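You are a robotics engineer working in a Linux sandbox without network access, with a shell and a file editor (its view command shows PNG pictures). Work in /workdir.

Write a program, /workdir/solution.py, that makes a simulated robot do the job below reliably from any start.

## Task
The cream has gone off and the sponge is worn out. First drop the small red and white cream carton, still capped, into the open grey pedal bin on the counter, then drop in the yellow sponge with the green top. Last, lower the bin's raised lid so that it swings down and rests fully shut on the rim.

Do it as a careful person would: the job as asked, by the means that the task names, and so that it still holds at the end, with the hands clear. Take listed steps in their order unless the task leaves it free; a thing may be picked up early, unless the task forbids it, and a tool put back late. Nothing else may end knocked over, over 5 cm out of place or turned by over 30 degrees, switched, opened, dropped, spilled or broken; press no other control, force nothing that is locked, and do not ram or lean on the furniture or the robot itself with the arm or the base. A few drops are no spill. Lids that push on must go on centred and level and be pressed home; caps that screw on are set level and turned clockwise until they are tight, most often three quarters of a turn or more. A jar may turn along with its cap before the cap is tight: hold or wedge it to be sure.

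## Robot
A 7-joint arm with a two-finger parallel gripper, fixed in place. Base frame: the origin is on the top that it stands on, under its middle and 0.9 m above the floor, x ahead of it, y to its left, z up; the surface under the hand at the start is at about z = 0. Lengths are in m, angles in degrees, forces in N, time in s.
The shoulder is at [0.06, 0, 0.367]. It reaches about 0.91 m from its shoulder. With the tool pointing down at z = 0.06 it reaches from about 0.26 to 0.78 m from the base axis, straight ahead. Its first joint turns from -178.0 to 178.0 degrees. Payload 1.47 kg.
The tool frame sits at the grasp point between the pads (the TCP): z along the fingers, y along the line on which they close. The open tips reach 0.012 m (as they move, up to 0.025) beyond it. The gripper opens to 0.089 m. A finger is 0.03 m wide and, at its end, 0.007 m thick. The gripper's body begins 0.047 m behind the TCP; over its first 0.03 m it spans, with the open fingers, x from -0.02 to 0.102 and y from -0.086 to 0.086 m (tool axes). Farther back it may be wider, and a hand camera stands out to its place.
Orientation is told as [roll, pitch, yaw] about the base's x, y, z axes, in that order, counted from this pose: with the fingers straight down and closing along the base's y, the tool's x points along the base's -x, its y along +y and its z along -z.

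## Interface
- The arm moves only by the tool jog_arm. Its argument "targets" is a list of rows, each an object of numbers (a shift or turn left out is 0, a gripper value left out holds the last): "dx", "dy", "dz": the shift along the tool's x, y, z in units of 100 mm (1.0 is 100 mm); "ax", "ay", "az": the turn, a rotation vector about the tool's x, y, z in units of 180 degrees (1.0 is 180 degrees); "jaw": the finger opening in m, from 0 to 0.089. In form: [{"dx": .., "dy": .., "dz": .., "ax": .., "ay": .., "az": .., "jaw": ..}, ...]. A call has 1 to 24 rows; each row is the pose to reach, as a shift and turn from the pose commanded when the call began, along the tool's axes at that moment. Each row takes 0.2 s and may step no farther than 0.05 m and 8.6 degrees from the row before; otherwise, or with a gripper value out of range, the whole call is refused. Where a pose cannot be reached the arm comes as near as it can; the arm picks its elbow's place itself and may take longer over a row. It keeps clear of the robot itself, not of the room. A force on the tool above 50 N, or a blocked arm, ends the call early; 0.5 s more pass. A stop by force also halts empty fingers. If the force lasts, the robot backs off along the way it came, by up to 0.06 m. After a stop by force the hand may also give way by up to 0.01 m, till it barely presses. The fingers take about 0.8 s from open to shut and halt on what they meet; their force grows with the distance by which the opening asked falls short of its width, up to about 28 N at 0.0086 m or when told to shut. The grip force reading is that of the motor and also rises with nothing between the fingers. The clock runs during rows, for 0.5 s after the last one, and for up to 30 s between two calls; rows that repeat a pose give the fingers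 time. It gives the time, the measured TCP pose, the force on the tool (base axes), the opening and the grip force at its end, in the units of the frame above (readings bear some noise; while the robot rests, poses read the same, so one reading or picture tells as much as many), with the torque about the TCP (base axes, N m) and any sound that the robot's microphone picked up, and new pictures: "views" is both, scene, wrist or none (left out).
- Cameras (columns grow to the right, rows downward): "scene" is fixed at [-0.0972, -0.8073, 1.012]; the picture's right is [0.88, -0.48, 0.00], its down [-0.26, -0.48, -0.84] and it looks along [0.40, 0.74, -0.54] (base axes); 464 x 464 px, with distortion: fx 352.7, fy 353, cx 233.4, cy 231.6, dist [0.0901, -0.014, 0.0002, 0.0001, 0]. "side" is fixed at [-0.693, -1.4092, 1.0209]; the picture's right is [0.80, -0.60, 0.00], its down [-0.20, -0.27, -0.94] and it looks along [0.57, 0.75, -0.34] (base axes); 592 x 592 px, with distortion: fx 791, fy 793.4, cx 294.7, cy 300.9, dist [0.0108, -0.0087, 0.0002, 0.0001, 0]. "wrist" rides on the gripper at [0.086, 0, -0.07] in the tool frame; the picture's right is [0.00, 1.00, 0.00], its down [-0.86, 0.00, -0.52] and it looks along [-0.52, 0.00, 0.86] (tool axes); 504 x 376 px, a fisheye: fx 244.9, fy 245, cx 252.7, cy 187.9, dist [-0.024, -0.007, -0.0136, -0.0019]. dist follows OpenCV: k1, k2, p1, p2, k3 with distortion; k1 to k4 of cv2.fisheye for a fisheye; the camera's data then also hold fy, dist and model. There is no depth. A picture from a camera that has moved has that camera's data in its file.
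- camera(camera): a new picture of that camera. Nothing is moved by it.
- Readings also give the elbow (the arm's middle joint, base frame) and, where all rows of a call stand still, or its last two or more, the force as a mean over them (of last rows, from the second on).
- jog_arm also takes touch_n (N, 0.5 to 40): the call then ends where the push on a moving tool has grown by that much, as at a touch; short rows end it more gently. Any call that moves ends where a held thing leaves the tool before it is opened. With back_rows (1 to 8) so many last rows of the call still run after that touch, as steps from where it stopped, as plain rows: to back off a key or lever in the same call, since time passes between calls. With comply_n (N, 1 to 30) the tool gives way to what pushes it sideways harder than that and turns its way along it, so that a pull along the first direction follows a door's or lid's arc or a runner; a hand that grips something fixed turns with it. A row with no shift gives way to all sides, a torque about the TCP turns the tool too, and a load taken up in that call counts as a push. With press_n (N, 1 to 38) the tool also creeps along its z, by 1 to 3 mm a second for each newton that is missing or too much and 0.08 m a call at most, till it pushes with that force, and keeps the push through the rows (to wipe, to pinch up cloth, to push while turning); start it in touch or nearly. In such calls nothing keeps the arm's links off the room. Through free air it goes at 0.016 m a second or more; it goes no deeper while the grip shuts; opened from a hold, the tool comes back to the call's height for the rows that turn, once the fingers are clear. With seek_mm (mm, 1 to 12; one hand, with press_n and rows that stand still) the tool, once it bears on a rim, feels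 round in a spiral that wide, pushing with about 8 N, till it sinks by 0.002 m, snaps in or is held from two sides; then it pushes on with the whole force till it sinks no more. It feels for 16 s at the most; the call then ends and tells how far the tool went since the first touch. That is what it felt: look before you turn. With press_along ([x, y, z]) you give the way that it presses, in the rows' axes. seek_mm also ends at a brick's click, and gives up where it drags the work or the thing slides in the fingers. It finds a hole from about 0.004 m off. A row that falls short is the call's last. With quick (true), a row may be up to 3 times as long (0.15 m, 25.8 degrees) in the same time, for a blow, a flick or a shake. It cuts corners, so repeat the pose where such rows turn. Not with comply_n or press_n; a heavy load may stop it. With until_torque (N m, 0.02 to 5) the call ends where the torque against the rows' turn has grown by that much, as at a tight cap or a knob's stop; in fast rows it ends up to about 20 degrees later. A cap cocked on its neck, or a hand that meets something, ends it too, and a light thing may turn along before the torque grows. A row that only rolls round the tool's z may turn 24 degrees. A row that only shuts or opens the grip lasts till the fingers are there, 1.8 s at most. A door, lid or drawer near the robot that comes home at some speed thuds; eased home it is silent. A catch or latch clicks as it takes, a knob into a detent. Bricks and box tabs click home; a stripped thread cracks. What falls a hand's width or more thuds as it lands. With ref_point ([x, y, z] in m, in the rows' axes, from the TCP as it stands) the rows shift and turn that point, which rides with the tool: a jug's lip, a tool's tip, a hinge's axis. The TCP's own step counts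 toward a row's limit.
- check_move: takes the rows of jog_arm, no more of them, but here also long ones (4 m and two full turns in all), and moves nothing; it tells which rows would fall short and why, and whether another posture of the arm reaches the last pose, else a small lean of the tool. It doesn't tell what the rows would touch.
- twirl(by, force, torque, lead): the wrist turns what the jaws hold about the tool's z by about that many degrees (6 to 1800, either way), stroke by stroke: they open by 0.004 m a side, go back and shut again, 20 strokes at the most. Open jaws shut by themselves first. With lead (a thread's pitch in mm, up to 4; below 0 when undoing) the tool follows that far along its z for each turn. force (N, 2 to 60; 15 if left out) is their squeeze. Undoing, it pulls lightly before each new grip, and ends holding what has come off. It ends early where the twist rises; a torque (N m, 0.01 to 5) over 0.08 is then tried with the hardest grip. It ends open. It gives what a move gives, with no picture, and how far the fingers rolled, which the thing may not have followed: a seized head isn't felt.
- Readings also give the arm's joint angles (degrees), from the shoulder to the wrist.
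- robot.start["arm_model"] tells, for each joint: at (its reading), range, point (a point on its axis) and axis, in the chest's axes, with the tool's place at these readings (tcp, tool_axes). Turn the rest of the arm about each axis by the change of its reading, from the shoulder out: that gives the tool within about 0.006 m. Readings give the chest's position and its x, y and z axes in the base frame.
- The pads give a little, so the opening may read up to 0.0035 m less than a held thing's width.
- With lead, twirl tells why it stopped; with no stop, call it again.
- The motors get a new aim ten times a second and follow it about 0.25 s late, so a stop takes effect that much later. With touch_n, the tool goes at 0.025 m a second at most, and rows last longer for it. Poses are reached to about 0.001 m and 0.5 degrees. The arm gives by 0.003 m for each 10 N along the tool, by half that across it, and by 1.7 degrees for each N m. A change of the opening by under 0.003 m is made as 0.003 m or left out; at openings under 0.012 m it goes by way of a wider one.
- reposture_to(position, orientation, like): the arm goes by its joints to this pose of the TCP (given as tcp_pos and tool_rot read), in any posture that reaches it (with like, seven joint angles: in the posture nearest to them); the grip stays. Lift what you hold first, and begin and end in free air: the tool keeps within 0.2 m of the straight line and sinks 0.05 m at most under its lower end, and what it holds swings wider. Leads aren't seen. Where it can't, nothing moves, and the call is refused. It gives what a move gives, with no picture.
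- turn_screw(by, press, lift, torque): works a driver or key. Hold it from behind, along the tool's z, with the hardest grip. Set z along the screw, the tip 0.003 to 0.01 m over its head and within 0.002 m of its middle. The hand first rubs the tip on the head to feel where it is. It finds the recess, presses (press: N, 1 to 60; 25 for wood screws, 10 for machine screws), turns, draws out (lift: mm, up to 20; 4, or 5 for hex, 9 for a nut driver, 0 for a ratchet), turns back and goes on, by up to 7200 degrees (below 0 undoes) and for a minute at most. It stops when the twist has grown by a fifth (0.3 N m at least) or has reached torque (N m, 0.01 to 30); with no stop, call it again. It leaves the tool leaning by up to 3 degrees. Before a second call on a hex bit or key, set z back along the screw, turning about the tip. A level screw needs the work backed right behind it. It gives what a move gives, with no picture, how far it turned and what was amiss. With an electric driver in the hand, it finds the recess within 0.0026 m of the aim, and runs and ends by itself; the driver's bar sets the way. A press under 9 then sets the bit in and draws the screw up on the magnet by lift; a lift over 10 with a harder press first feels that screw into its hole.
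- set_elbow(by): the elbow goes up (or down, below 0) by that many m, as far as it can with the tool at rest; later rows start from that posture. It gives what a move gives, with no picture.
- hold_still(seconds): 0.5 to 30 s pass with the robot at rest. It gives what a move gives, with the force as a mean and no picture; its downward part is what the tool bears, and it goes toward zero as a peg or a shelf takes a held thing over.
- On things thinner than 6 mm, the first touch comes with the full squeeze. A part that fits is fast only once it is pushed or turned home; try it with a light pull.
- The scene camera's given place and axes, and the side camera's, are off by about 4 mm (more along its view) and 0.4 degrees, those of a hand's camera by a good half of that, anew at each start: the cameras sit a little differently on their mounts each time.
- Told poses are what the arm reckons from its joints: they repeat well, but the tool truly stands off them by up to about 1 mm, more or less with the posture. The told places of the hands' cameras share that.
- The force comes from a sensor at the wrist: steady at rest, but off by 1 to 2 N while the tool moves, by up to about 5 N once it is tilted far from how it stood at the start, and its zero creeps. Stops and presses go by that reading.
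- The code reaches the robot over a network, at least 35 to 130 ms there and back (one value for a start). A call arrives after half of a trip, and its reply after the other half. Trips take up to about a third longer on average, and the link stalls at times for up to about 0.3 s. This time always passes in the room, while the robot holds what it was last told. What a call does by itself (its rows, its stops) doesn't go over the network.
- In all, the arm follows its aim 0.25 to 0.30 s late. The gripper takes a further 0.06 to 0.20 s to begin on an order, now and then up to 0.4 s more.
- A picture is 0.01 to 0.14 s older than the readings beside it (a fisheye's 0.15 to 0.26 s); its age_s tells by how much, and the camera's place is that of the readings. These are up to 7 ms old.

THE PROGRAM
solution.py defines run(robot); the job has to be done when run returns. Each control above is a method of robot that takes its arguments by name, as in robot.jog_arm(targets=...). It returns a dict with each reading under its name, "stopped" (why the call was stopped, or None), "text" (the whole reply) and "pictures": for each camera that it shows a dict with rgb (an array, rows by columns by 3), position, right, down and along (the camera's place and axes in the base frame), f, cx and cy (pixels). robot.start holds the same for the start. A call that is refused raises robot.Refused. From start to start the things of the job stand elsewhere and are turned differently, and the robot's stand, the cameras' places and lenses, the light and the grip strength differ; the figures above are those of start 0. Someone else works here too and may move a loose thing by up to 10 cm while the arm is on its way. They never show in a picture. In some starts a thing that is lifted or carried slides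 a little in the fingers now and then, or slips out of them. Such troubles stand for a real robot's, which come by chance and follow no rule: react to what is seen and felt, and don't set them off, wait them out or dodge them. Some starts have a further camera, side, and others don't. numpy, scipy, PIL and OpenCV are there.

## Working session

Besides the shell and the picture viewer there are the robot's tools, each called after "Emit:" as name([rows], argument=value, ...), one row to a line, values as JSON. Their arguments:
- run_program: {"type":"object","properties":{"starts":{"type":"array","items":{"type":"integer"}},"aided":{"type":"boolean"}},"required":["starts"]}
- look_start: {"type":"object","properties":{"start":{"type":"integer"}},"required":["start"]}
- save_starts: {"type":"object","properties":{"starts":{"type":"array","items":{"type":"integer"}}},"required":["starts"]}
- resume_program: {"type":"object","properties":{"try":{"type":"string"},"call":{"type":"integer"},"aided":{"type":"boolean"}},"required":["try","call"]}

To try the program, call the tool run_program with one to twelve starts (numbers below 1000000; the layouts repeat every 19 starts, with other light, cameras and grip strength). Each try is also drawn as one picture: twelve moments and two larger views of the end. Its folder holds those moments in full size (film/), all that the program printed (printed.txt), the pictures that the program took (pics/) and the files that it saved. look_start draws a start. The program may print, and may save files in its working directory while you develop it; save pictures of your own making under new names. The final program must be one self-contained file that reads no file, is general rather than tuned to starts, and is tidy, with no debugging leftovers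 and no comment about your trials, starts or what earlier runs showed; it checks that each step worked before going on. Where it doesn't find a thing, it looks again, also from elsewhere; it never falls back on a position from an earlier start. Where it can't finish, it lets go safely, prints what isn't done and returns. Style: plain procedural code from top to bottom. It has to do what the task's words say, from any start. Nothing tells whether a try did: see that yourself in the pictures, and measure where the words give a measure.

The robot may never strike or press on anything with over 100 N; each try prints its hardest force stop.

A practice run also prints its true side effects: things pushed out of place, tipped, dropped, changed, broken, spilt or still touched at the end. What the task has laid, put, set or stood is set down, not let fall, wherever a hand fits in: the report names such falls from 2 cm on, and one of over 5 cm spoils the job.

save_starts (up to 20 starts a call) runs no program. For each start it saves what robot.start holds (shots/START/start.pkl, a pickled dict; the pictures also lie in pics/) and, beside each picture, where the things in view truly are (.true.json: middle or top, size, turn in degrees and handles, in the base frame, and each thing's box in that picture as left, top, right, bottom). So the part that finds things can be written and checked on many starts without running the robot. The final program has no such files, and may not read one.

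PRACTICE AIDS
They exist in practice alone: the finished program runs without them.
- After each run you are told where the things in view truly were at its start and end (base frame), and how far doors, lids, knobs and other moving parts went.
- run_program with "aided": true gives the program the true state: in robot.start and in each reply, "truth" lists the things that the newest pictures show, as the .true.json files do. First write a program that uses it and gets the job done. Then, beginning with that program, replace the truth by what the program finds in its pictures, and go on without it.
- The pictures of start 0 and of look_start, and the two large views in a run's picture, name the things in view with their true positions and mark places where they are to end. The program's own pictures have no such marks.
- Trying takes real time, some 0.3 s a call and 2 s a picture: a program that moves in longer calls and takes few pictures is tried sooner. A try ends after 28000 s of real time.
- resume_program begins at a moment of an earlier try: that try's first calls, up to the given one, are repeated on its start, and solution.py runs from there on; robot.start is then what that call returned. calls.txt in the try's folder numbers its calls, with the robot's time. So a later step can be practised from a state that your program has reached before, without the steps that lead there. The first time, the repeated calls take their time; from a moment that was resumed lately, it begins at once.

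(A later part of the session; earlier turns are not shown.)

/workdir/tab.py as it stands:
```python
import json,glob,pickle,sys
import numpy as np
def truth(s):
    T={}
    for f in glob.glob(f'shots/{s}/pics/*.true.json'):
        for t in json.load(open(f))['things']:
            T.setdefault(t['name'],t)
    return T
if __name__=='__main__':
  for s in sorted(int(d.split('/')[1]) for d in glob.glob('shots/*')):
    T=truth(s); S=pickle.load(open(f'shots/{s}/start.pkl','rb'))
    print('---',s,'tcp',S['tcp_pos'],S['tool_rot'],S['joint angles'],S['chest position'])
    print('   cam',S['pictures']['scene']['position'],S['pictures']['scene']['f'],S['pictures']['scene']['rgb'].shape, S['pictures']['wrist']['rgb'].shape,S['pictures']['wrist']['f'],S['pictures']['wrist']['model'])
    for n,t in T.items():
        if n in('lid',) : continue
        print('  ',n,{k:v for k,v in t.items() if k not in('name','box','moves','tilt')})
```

View /workdir/pics/m_scene_0.png

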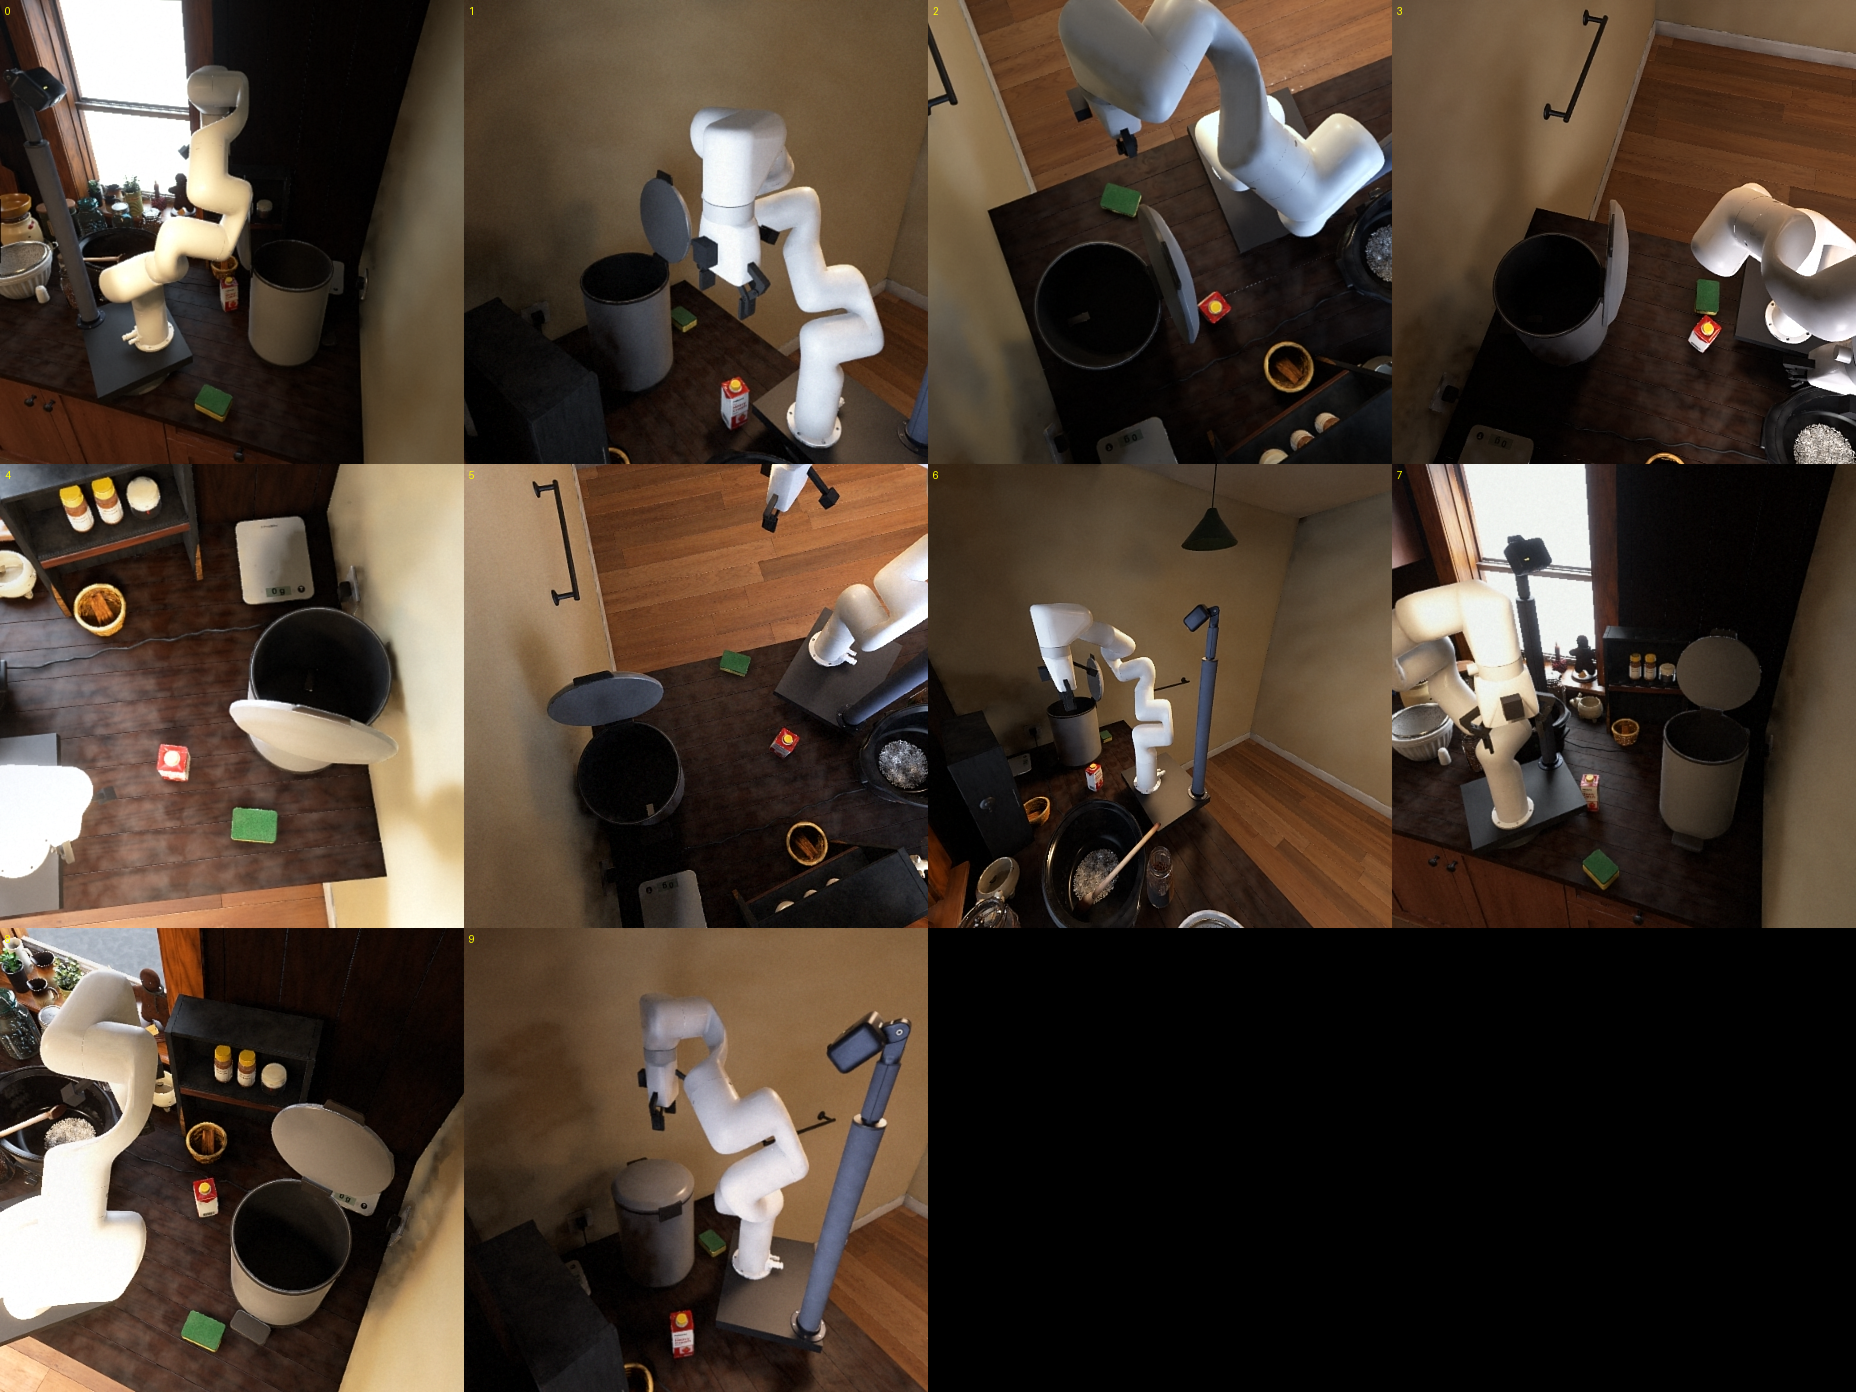

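View /workdir/pics/m_scene_1.png

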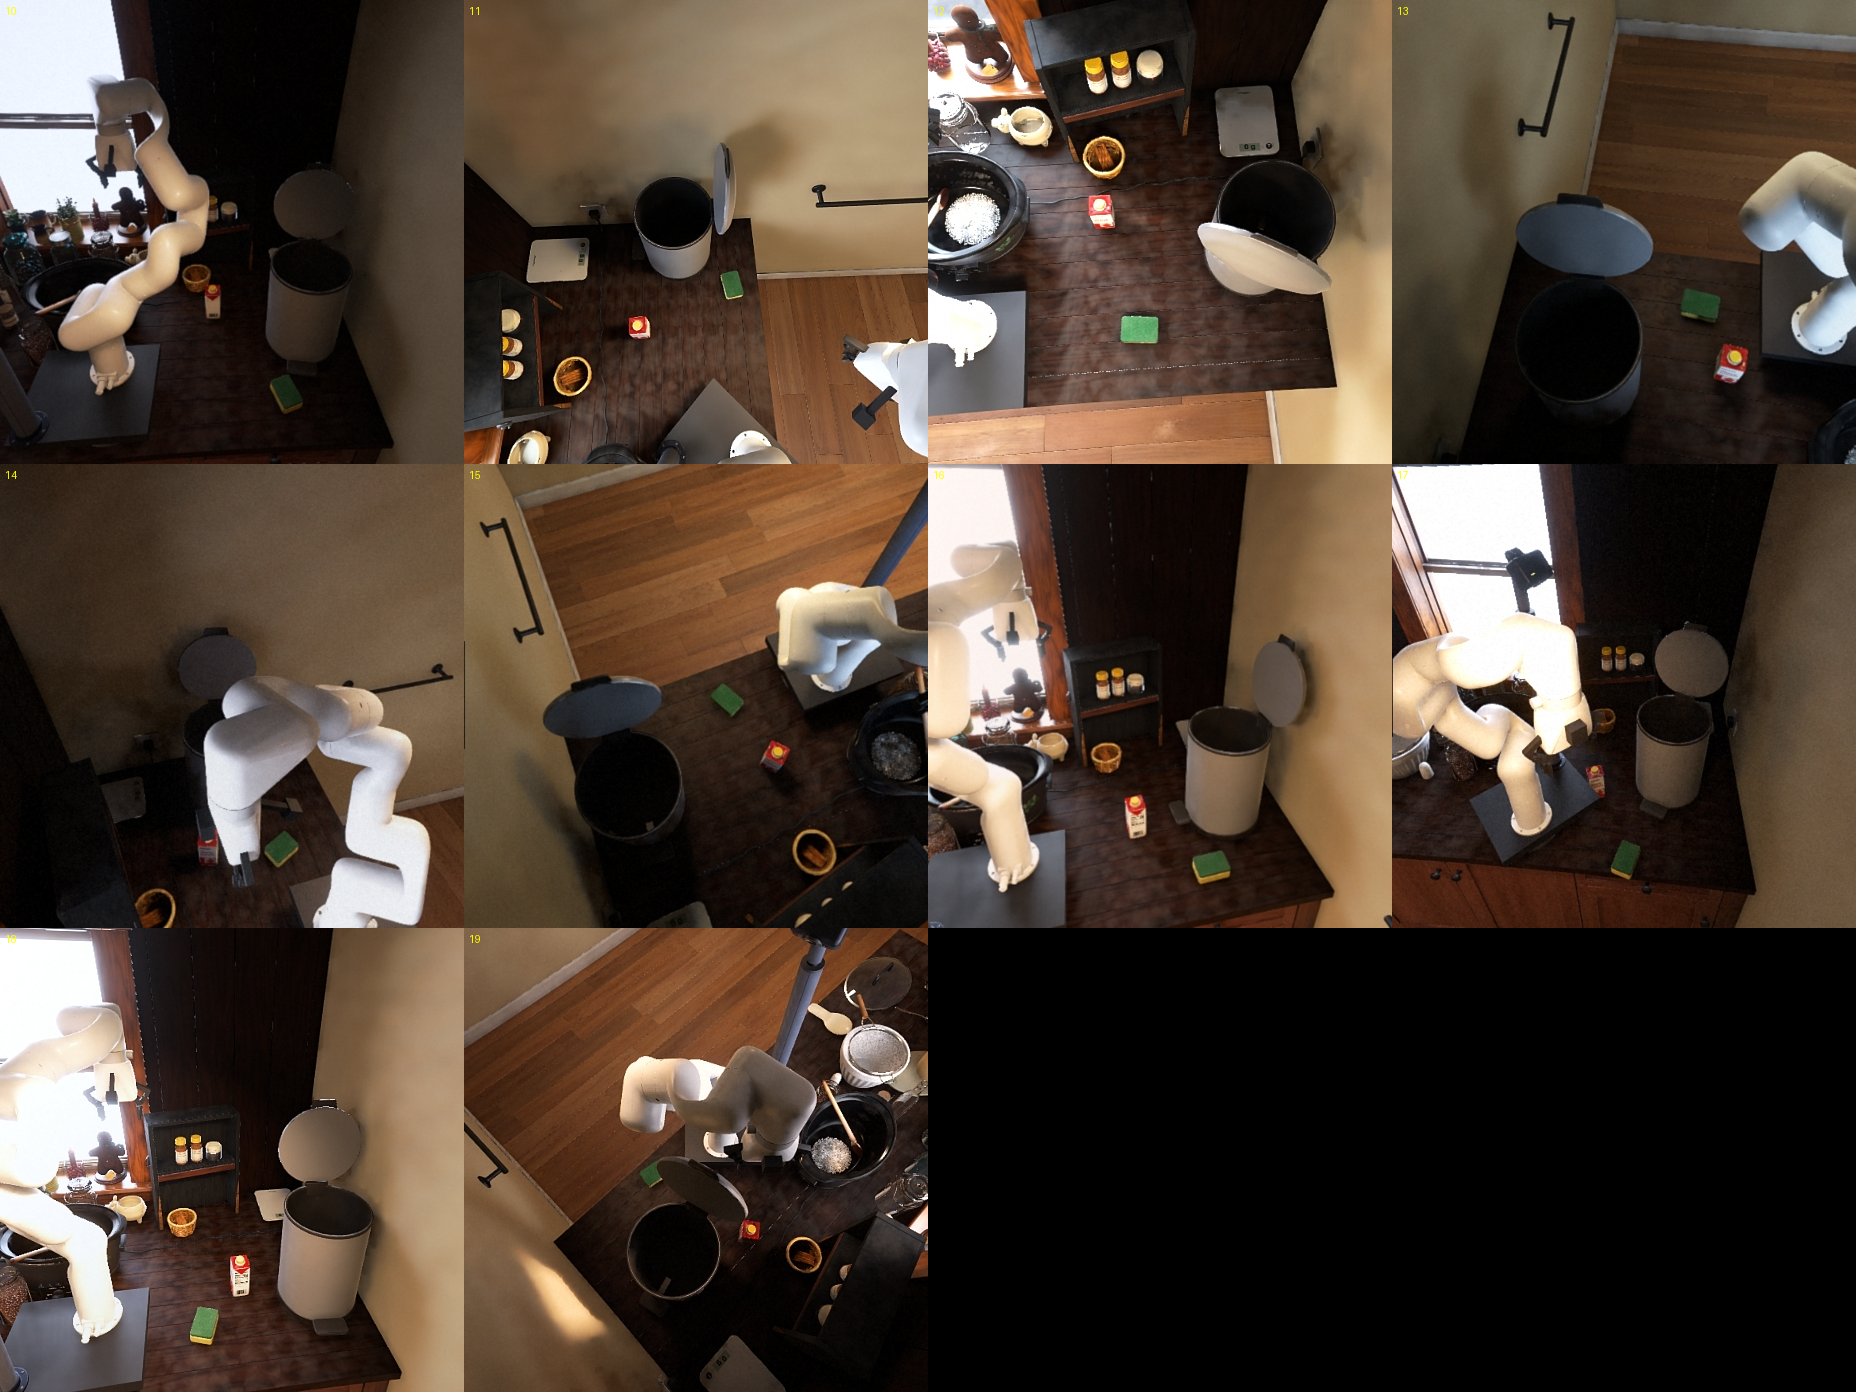

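View /workdir/pics/m_wrist_0.png

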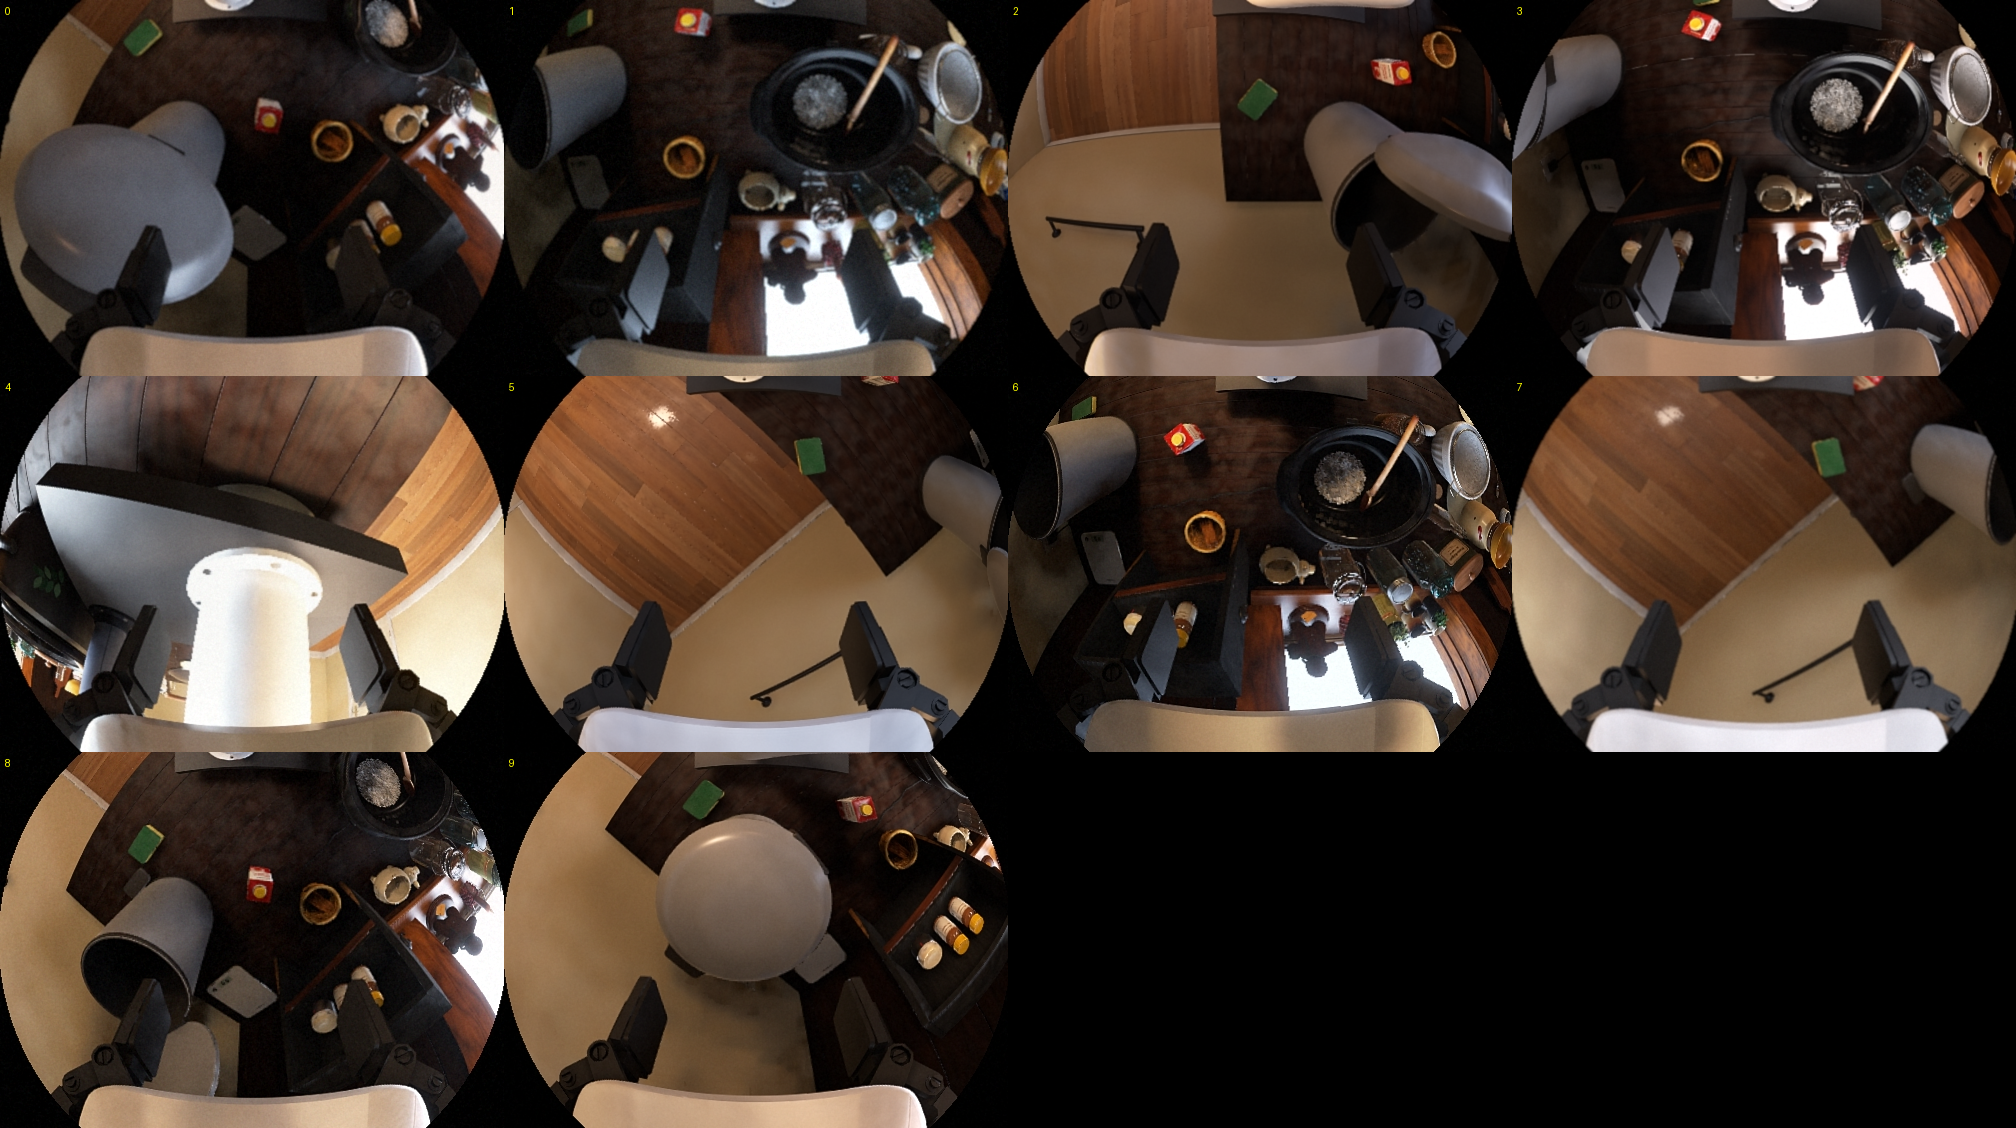

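View /workdir/pics/m_side_0.png

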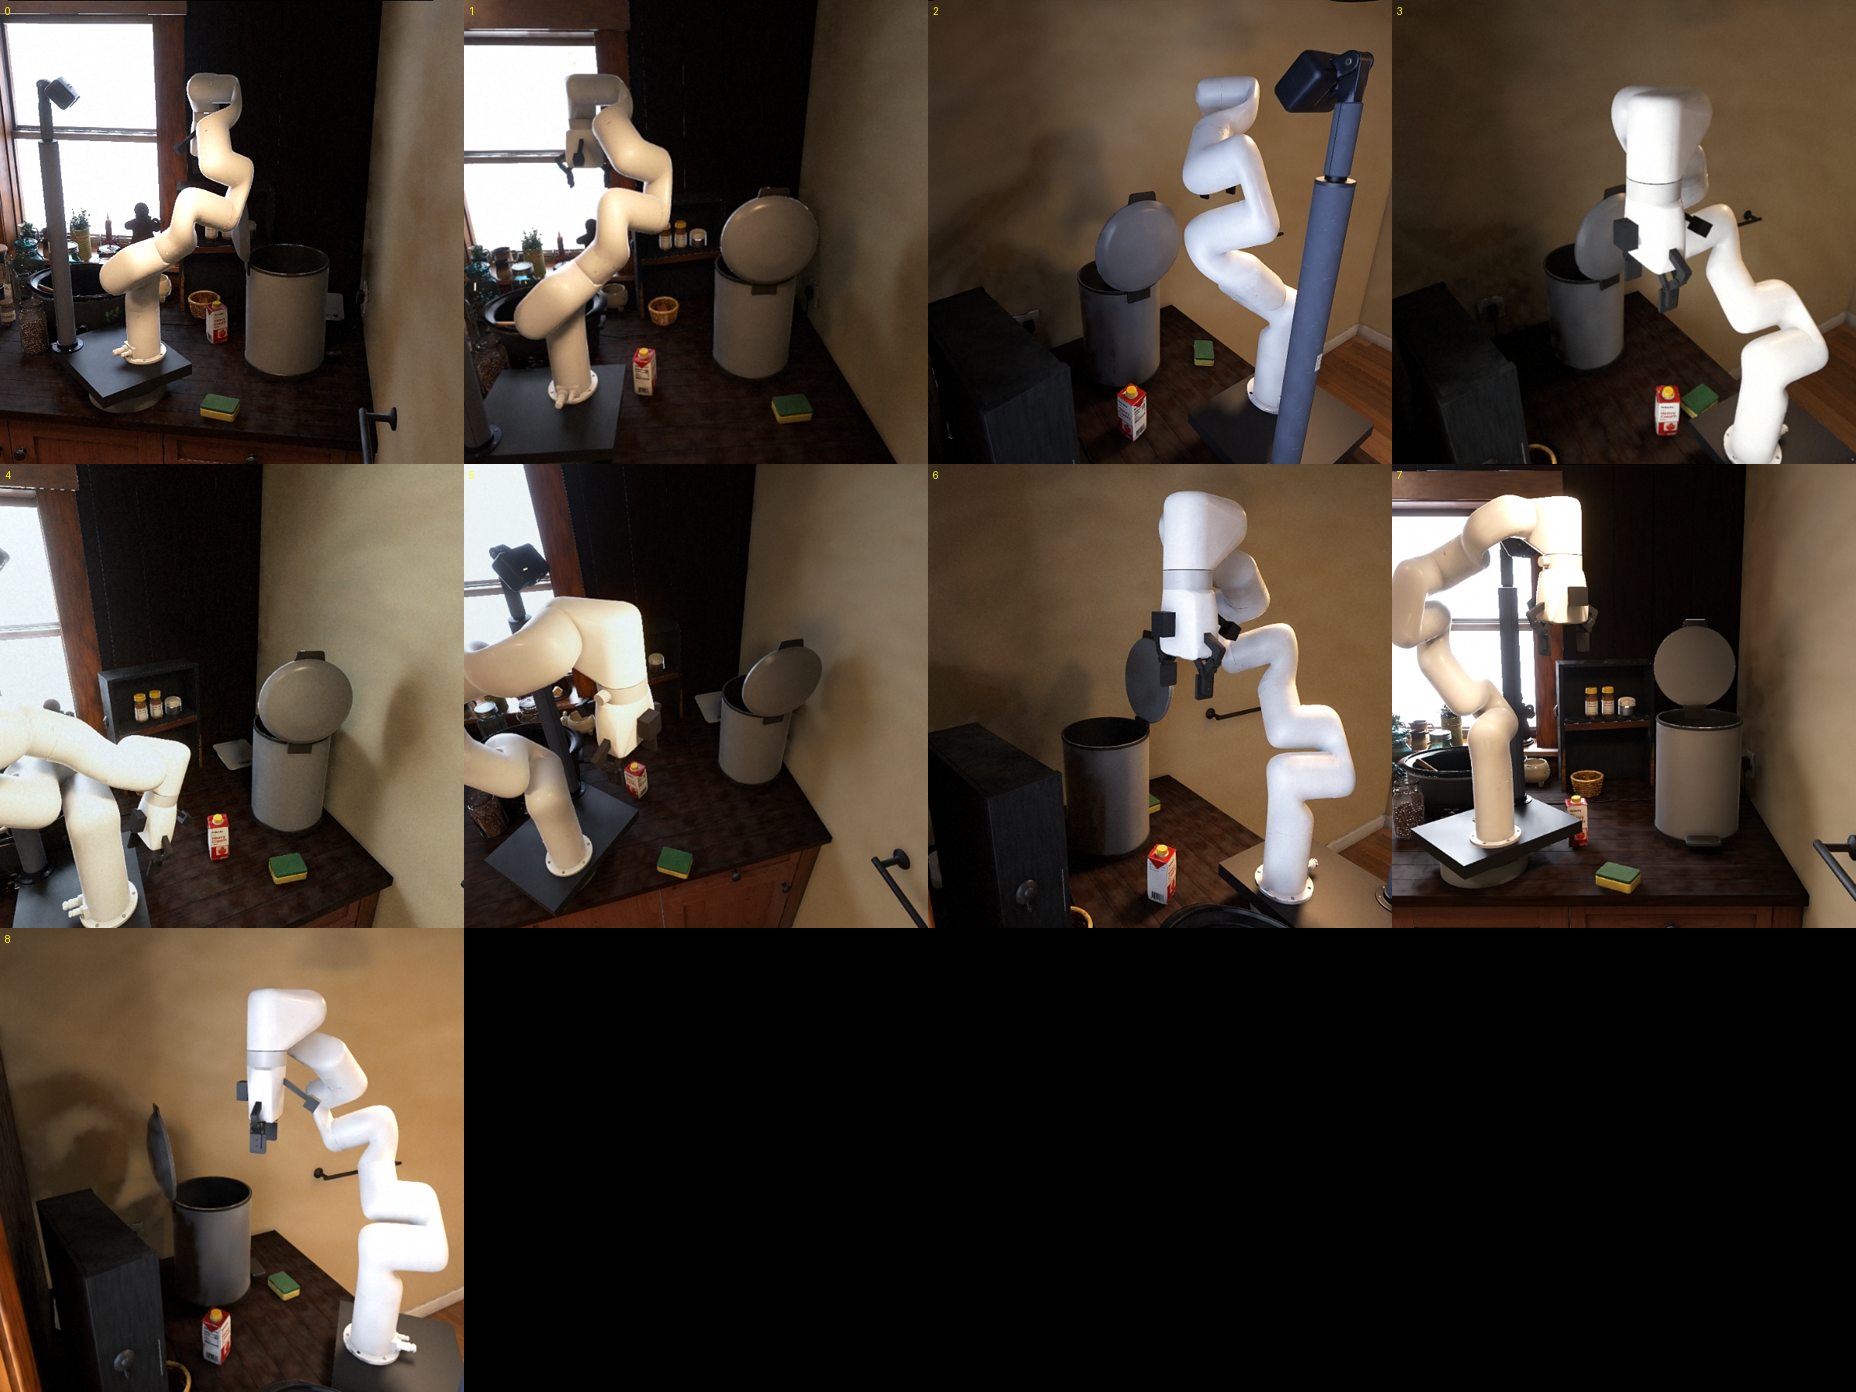

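Emit:
save_starts(starts=[20,21,22,23,24,25,26,27,28,29,30,31,32,33,34,35,36,37,47,42])

```text
shots/20: start.pkl, pics/000_scene.true.json, pics/000_wrist.true.json, pics/000_side.true.json
shots/21: start.pkl, pics/000_scene.true.json, pics/000_wrist.true.json, pics/000_side.true.json
shots/22: start.pkl, pics/000_scene.true.json, pics/000_wrist.true.json, pics/000_side.true.json
shots/23: start.pkl, pics/000_scene.true.json, pics/000_wrist.true.json, pics/000_side.true.json
shots/24: start.pkl, pics/000_scene.true.json, pics/000_wrist.true.json, pics/000_side.true.json
shots/25: start.pkl, pics/000_scene.true.json, pics/000_wrist.true.json
shots/26: start.pkl, pics/000_scene.true.json, pics/000_wrist.true.json, pics/000_side.true.json
shots/27: start.pkl, pics/000_scene.true.json, pics/000_wrist.true.json, pics/000_side.true.json
shots/28: start.pkl, pics/000_scene.true.json, pics/000_wrist.true.json, pics/000_side.true.json
shots/29: start.pkl, pics/000_scene.true.json, pics/000_wrist.true.json, pics/000_side.true.json
shots/30: start.pkl, pics/000_scene.true.json, pics/000_wrist.true.json, pics/000_side.true.json
shots/31: start.pkl, pics/000_scene.true.json, pics/000_wrist.true.json, pics/000_side.true.json
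shots/32: start.pkl, pics/000_scene.true.json, pics/000_wrist.true.json, pics/000_side.true.json
shots/33: start.pkl, pics/000_scene.true.json, pics/000_wrist.true.json, pics/000_side.true.json
shots/34: start.pkl, pics/000_scene.true.json, pics/000_wrist.true.json, pics/000_side.true.json
shots/35: start.pkl, pics/000_scene.true.json, pics/000_wrist.true.json, pics/000_side.true.json
shots/36: start.pkl, pics/000_scene.true.json, pics/000_wrist.true.json, pics/000_side.true.json
shots/37: start.pkl, pics/000_scene.true.json, pics/000_wrist.true.json, pics/000_side.true.json
shots/47: start.pkl, pics/000_scene.true.json, pics/000_wrist.true.json, pics/000_side.true.json
shots/42: start.pkl, pics/000_scene.true.json, pics/000_wrist.true.json, pics/000_side.true.json
```

```bash
cd /workdir; cat > tab2.py <<'E'
import json,glob,pickle,sys
import numpy as np
from tab import truth
for s in sorted((int(d.split('/')[1]) for d in glob.glob('shots/*')),key=lambda s:(s%19,s)):
    T=truth(s); S=pickle.load(open(f'shots/{s}/start.pkl','rb'))
    g=lambda n,k:T.get(n,{}).get(k)
    print(s%19,s,'tcp',S['tcp_pos'],'bin',g('pedal bin','centre')[:2],g('pedal bin','yaw'),g('pedal bin lid','now'),'c',(g('heavy cream carton','centre') or [0])[:2],'s',(g('sponge','centre') or [0])[:2],'side' in S['pictures'],np.round(S['pictures']['scene']['position'],2))
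E
python3 tab2.py
```

```text
0 0 tcp [0.3222, 0.051, 0.5892] bin [0.471, -0.15] 59.0 94.0 c [0.382, 0.088] s [0.151, -0.247] True [-0.1  -0.81  1.01]
0 19 tcp [0.3225, 0.051, 0.5898] bin [0.471, -0.15] 59.0 94.0 c [0.382, 0.088] s [0.151, -0.247] True [ 0.61 -0.1   1.34]
1 1 tcp [0.3238, -0.0392, 0.5894] bin [0.266, -0.522] 90.0 94.0 c [0.15, -0.182] s [0.029, -0.59] True [0.7  0.37 1.01]
1 20 tcp [0.3242, -0.0397, 0.5897] bin [0.266, -0.522] 90.0 94.0 c [0.15, -0.182] s [0.029, -0.59] True [0.48 0.48 1.02]
2 2 tcp [0.3264, -0.0211, 0.5896] bin [0.478, 0.219] 89.0 94.0 c [0.248, 0.314] s [0.362, -0.033] True [0.37 0.28 1.37]
2 21 tcp [0.3265, -0.0202, 0.5895] bin [0.478, 0.219] 89.0 94.0 c [0.248, 0.314] s [0.362, -0.033] True [0.53 0.41 1.31]
3 3 tcp [0.3192, -0.0631, 0.5892] bin [0.198, -0.588] 12.0 94.0 c [0.147, -0.205] s [0.023, -0.212] True [ 0.5  -0.33  1.35]
3 22 tcp [0.3192, -0.0633, 0.5899] bin [0.198, -0.588] 12.0 94.0 c [0.147, -0.205] s [0.023, -0.212] True [-0.21 -0.19  1.34]
4 4 tcp [0.1493, 0.0239, 0.188] bin [0.661, 0.215] 159.0 94.0 c [0.375, 0.133] s [0.531, -0.009] True [ 0.48 -0.1   1.36]
4 23 tcp [0.15, 0.0244, 0.1885] bin [0.661, 0.215] 159.0 94.0 c [0.375, 0.133] s [0.531, -0.009] True [0.29 0.29 1.37]
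4 42 tcp [0.1492, 0.024, 0.1886] bin [0.661, 0.215] 159.0 94.0 c [0.375, 0.133] s [0.531, -0.009] True [0.19 0.32 1.33]
5 5 tcp [0.3251, 0.0255, 0.59] bin [0.335, 0.668] -134.0 94.0 c [0.032, 0.339] s [0.303, 0.167] True [0.12 0.69 1.38]
5 24 tcp [0.326, 0.0256, 0.5898] bin [0.335, 0.668] -134.0 94.0 c [0.032, 0.339] s [0.303, 0.167] True [0.05 0.5  0.89]
6 6 tcp [0.3253, -0.0317, 0.5898] bin [0.25, -0.5] 90.0 94.0 c [0.247, -0.213] s [0.067, -0.586] True [0.4  0.65 0.89]
6 25 tcp [0.325, -0.0318, 0.5895] bin [0.25, -0.5] 90.0 94.0 c [0.247, -0.213] s [0.067, -0.586] False [0.4  0.5  0.89]
7 7 tcp [0.3266, 0.0189, 0.5896] bin [0.26, 0.559] 44.0 94.0 c [0.067, 0.255] s [0.308, 0.184] True [ 0.95 -0.06  1.07]
7 26 tcp [0.3265, 0.0187, 0.5895] bin [0.26, 0.559] 44.0 94.0 c [0.067, 0.255] s [0.308, 0.184] True [0.91 0.03 1.16]
8 8 tcp [0.3236, 0.045, 0.5896] bin [0.542, -0.191] -50.0 94.0 c [0.431, 0.062] s [0.317, -0.252] True [ 0.31 -0.49  1.38]
8 27 tcp [0.3233, 0.0452, 0.59] bin [0.542, -0.191] -50.0 94.0 c [0.431, 0.062] s [0.317, -0.252] True [ 0.07 -0.81  1.12]
9 9 tcp [0.3269, 0.0026, 0.5892] bin [0.382, -0.013] 43.0 -0.0 c [0.223, 0.252] s [0.216, -0.128] False [0.06 0.76 0.99]
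9 28 tcp [0.3269, 0.0028, 0.5888] bin [0.382, -0.013] 43.0 -0.0 c [0.223, 0.252] s [0.216, -0.128] True [0.26 0.28 1.34]
9 47 tcp [0.327, 0.0026, 0.5895] bin [0.382, -0.013] 43.0 -0.0 c [0.223, 0.252] s [0.216, -0.128] True [0.38 0.29 1.32]
10 10 tcp [0.3205, -0.0592, 0.5896] bin [0.218, -0.61] -100.0 94.0 c [0.351, -0.301] s [0.002, -0.522] True [-0.63 -0.32  1.08]
10 29 tcp [0.3202, -0.0595, 0.5896] bin [0.218, -0.61] -100.0 94.0 c [0.351, -0.301] s [0.002, -0.522] True [-0.64 -0.38  1.07]
11 11 tcp [0.3272, 0.0061, 0.5892] bin [0.398, 0.622] -135.0 94.0 c [0.088, 0.506] s [0.429, 0.374] True [0.08 0.23 1.36]
11 30 tcp [0.3273, 0.0057, 0.5902] bin [0.398, 0.622] -135.0 94.0 c [0.088, 0.506] s [0.429, 0.374] True [-0.22  0.63  1.2 ]
12 12 tcp [0.3201, -0.0595, 0.5894] bin [0.224, -0.717] 61.0 94.0 c [0.345, -0.323] s [0.031, -0.406] True [-0.09 -0.46  1.37]
12 31 tcp [0.3199, -0.0588, 0.5894] bin [0.224, -0.717] 61.0 94.0 c [0.345, -0.323] s [0.031, -0.406] True [-0.06 -0.24  1.34]
13 13 tcp [0.3237, -0.042, 0.5895] bin [0.228, -0.529] 91.0 94.0 c [0.165, -0.197] s [0.009, -0.273] True [ 0.51 -0.4   1.34]
13 32 tcp [0.3242, -0.0421, 0.5897] bin [0.228, -0.529] 91.0 94.0 c [0.165, -0.197] s [0.009, -0.273] True [ 0.49 -0.43  1.34]
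14 14 tcp [0.3253, -0.0293, 0.5897] bin [0.226, -0.536] 170.0 94.0 c [0.327, -0.317] s [0.098, -0.275] True [0.41 0.28 1.21]
14 33 tcp [0.3254, -0.0293, 0.5894] bin [0.226, -0.536] 170.0 94.0 c [0.327, -0.317] s [0.098, -0.275] True [-0.65 -0.07  0.94]
15 15 tcp [0.3183, -0.0684, 0.5893] bin [0.201, -0.678] 85.0 94.0 c [0.23, -0.27] s [-0.006, -0.319] True [ 0.42 -0.6   1.36]
15 34 tcp [0.3177, -0.0675, 0.5889] bin [0.201, -0.678] 85.0 94.0 c [0.23, -0.27] s [-0.006, -0.319] True [-0.59 -0.23  1.08]
16 16 tcp [0.3147, -0.0798, 0.5894] bin [0.194, -0.641] -175.0 94.0 c [0.173, -0.344] s [-0.014, -0.534] True [-0.71 -0.24  1.03]
16 35 tcp [0.3145, -0.0796, 0.5895] bin [0.194, -0.641] -175.0 94.0 c [0.173, -0.344] s [-0.014, -0.534] True [-0.45 -0.2   1.28]
17 17 tcp [0.3252, 0.0322, 0.5896] bin [0.188, 0.492] 26.0 94.0 c [0.049, 0.255] s [0.323, 0.179] True [ 0.77 -0.18  1.13]
17 36 tcp [0.3252, 0.0319, 0.5895] bin [0.188, 0.492] 26.0 94.0 c [0.049, 0.255] s [0.323, 0.179] True [0.75 0.09 1.27]
18 18 tcp [0.3102, -0.0932, 0.5894] bin [0.133, -0.656] -94.0 94.0 c [0.182, -0.413] s [0.052, -0.288] True [-0.69 -0.27  1.  ]
18 37 tcp [0.3103, -0.0928, 0.5896] bin [0.133, -0.656] -94.0 94.0 c [0.182, -0.413] s [0.052, -0.288] True [-0.48 -0.65  1.2 ]
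```

```bash
cd /workdir; cat > crop.py <<'E'
from PIL import Image, ImageDraw
import json,numpy as np
def crop(s,cam,names,pad=15,sz=380,g=0.55):
    im=Image.open(f'shots/{s}/pics/000_{cam}.png').convert('RGB')
    import pickle
    im=Image.fromarray(pickle.load(open(f'shots/{s}/start.pkl','rb'))['pictures'][cam]['rgb'])
    T=[t for t in json.load(open(f'shots/{s}/pics/000_{cam}.true.json'))['things'] if t['name'] in names and 'box' in t]
    b=np.array([t['box'] for t in T]); l,t_,r,bo=b[:,0].min(),b[:,1].min(),b[:,2].max(),b[:,3].max()
    c=((l+r)/2,(t_+bo)/2); h=max(r-l,bo-t_)/2+pad
    im=im.crop((int(c[0]-h),int(c[1]-h),int(c[0]+h),int(c[1]+h))).resize((sz,sz),Image.BICUBIC)
    im=Image.fromarray((255*(np.array(im)/255.)**g).astype('uint8'))
    ImageDraw.Draw(im).text((4,4),f'{s} {cam}',fill=(255,255,0))
    return im
def mont(ims,cols,f):
    w,h=ims[0].size
    M=Image.new('RGB',(w*cols,h*((len(ims)+cols-1)//cols)))
    for i,im in enumerate(ims): M.paste(im,((i%cols)*w,(i//cols)*h))
    M.save(f)
if __name__=='__main__':
    B=['pedal bin','pedal bin lid'];C=['heavy cream carton']
    mont([crop(4,'side',B),crop(7,'side',B),crop(8,'side',B),crop(8,'scene',B),crop(4,'scene',B),crop(28,'side',B),crop(2,'scene',B),crop(16,'side',B),crop(1,'side',C,8),crop(6,'side',C,8),crop(3,'side',C,8),crop(6,'wrist',C,8)],4,'pics/c.png')
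E
python3 crop.py
```

```text
(no output)
```

View /workdir/pics/c.png

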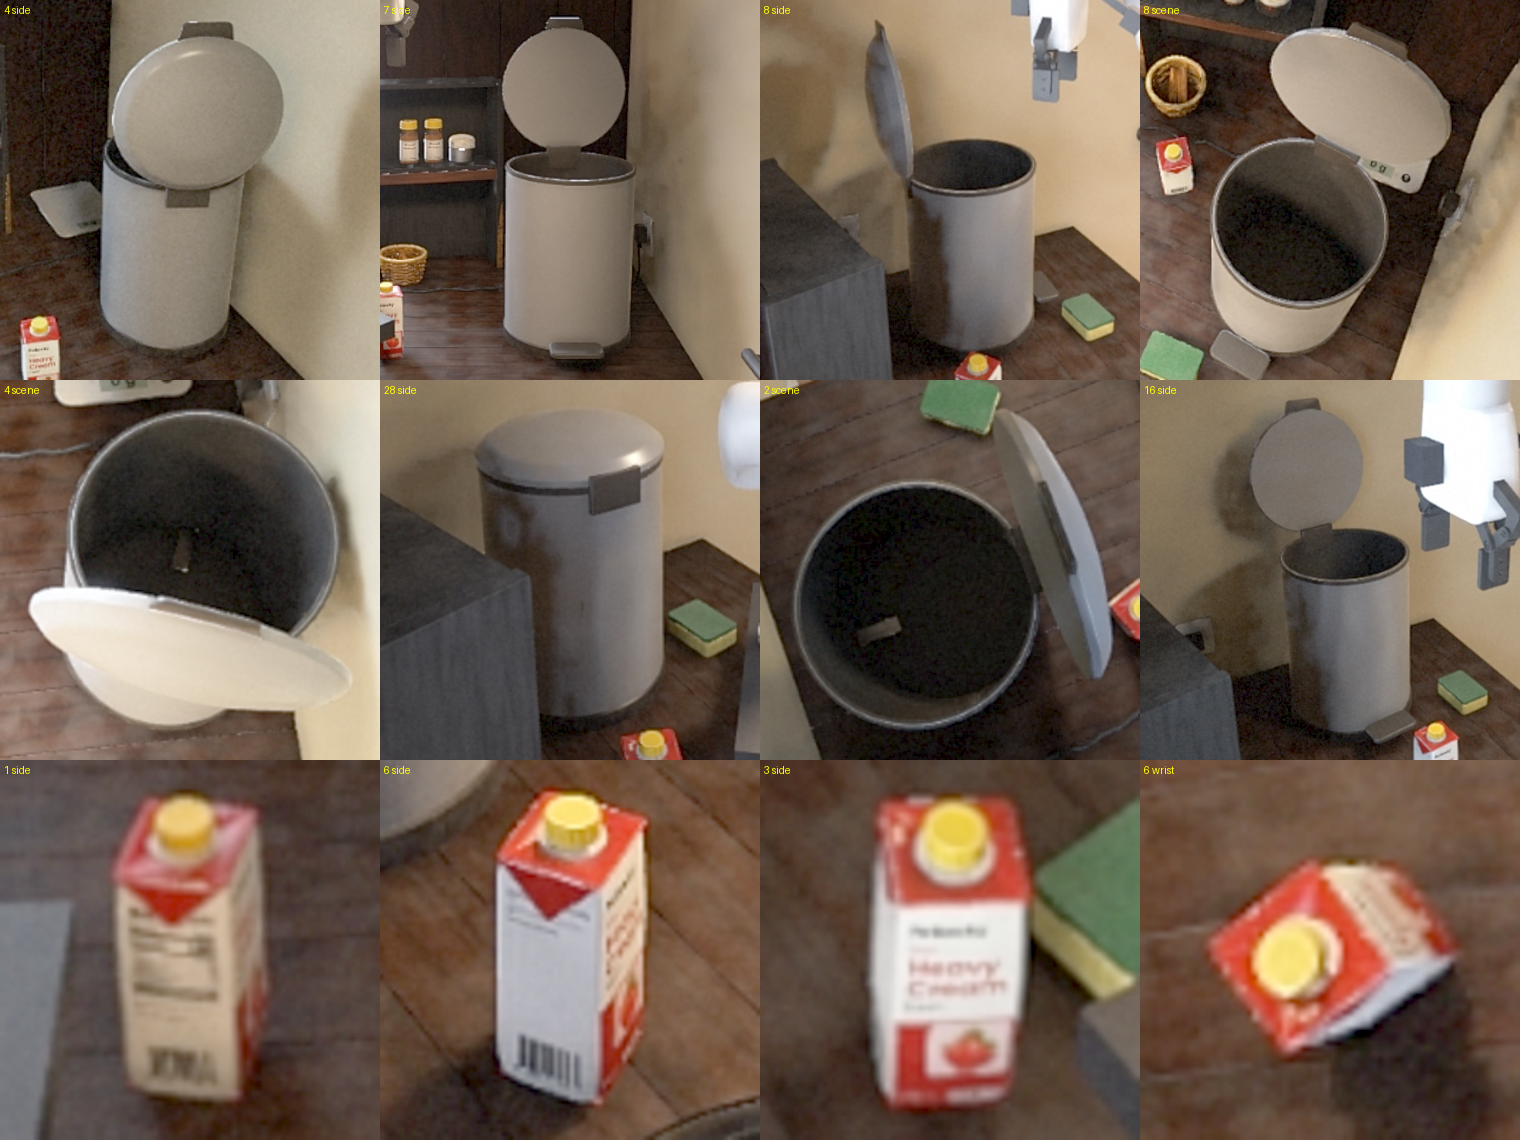

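```bash
cd /workdir; cat > kin.py <<'E'
import numpy as np, pickle, cv2
from scipy.spatial.transform import Rotation as Rot
def load(s): return pickle.load(open(f'/workdir/shots/{s}/start.pkl','rb'))
def zero_model(S):
    m=S['arm_model']; c=np.array(S['chest position'])
    P=np.array(m['point'])+c; A=np.array(m['axis']); A/=np.linalg.norm(A,axis=1)[:,None]
    t=np.array(m['tcp'])+c; R=np.array(m['tool_axes']).T
    for j in range(7):
        Q=Rot.from_rotvec(-np.radians(m['at'][j])*A[j]).as_matrix()
        P[j+1:]=(P[j+1:]-P[j])@Q.T+P[j]; A[j+1:]=A[j+1:]@Q.T; t=Q@(t-P[j])+P[j]; R=Q@R
    return P,A,t,R
def project(cam,X):
    d=np.asarray(X,float)-cam['position']
    x,y,z=d@cam['right'],d@cam['down'],d@cam['along']
    k=cam['dist']
    if cam['model']=='fisheye':
        r=np.hypot(x,y)+1e-12; th=np.arctan2(r,z); t2=th*th
        s=th*(1+t2*(k[0]+t2*(k[1]+t2*(k[2]+t2*k[3]))))/r; u,v=x*s,y*s; ok=th<1.15
    else:
        ok=z>0.02; z=np.where(ok,z,1); x,y=x/z,y/z; r2=x*x+y*y; ok=ok&(r2<3.2)
        s=1+r2*(k[0]+r2*(k[1]+r2*k[4])); u=x*s+2*k[2]*x*y+k[3]*(r2+2*x*x); v=y*s+k[2]*(r2+2*y*y)+2*k[3]*x*y
    return np.stack([cam['f']*u+cam['cx'],cam['fy']*v+cam['cy']],-1),ok
if __name__=='__main__':
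    np.set_printoptions(precision=4,suppress=True)
    for s in (0,4,12):
        P,A,t,R=zero_model(load(s)); print(np.c_[P,A]);print(t);print(R)
E
python3 kin.py
cat > ortho.py <<'E'
from kin import *
from crop import mont
from PIL import Image, ImageDraw
from tab import truth
ims=[]
for s in (4,12,19,5,8,28):
    S=load(s); cam=S['pictures']['scene']
    xs=np.arange(1.0,-0.5,-0.003); ys=np.arange(1.0,-1.0,-0.003)
    X=np.stack(list(np.meshgrid(xs,ys,indexing='ij'))+[np.zeros((len(xs),len(ys)))],-1)
    uv,ok=project(cam,X); uv[~ok]=-10
    im=cv2.remap(cam['rgb'],uv[...,0].astype('f4'),uv[...,1].astype('f4'),cv2.INTER_LINEAR)
    im=Image.fromarray((255*(im/255.)**.55).astype('uint8')); d=ImageDraw.Draw(im)
    for v in np.arange(-1,1.01,.2):
        d.line([( (1-v)/.003,0),((1-v)/.003,999)],fill=(0,200,200)); d.text(((1-v)/.003+2,0),f'y{v:.1f}',fill=(255,255,0))
        d.line([(0,(1-v)/.003),(999,(1-v)/.003)],fill=(0,200,200)); d.text((0,(1-v)/.003+2),f'x{v:.1f}',fill=(255,255,0))
    d.text((300,20),str(s),fill=(255,0,0))
    ims.append(im)
mont(ims,3,'pics/c.png')
E
python3 ortho.py
```

```text
[[ 0.06    0.0001  0.3669  0.      0.      1.    ]
 [ 0.06    0.0001  0.3669  0.0001  1.      0.    ]
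 [ 0.06    0.0001  0.6599 -0.0001  0.      1.    ]
 [ 0.1125  0.0001  0.6599  0.0002  1.     -0.0001]
 [ 0.0349  0.0002  1.0024 -0.      0.      1.    ]
 [ 0.0349  0.0002  1.0024  0.0001  1.     -0.0001]
 [-0.0412  0.0002  1.0994 -0.0001  0.      1.    ]]
[-0.0411  0.0002  1.2492]
[[-1.     -0.0001 -0.0001]
 [ 0.0001 -1.      0.    ]
 [-0.0001  0.      1.    ]]
[[ 0.06   -0.0001  0.3671  0.      0.      1.    ]
 [ 0.06   -0.0001  0.3671 -0.      1.      0.    ]
 [ 0.06   -0.0001  0.6601 -0.     -0.      1.    ]
 [ 0.1126 -0.0001  0.6601  0.      1.     -0.    ]
 [ 0.0351 -0.      1.0026 -0.      0.0001  1.    ]
 [ 0.0351 -0.      1.0026  0.0001  1.     -0.0001]
 [-0.0409  0.      1.0995 -0.      0.0001  1.    ]]
[-0.0409 -0.      1.2493]
[[-1.     -0.0001 -0.    ]
 [ 0.0001 -1.      0.0001]
 [-0.      0.0001  1.    ]]
[[ 0.0601  0.      0.367   0.      0.      1.    ]
 [ 0.0601  0.      0.367  -0.      1.      0.    ]
 [ 0.0601  0.      0.66    0.0001 -0.      1.    ]
 [ 0.1127 -0.      0.66   -0.      1.      0.    ]
 [ 0.0352 -0.      1.0025  0.      0.      1.    ]
 [ 0.0352 -0.      1.0025 -0.      1.     -0.    ]
 [-0.0407  0.      1.0995  0.0002  0.      1.    ]]
[-0.0407  0.0001  1.2493]
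[[-1.     -0.      0.0002]
 [ 0.     -1.      0.    ]
 [ 0.0002  0.      1.    ]]
```

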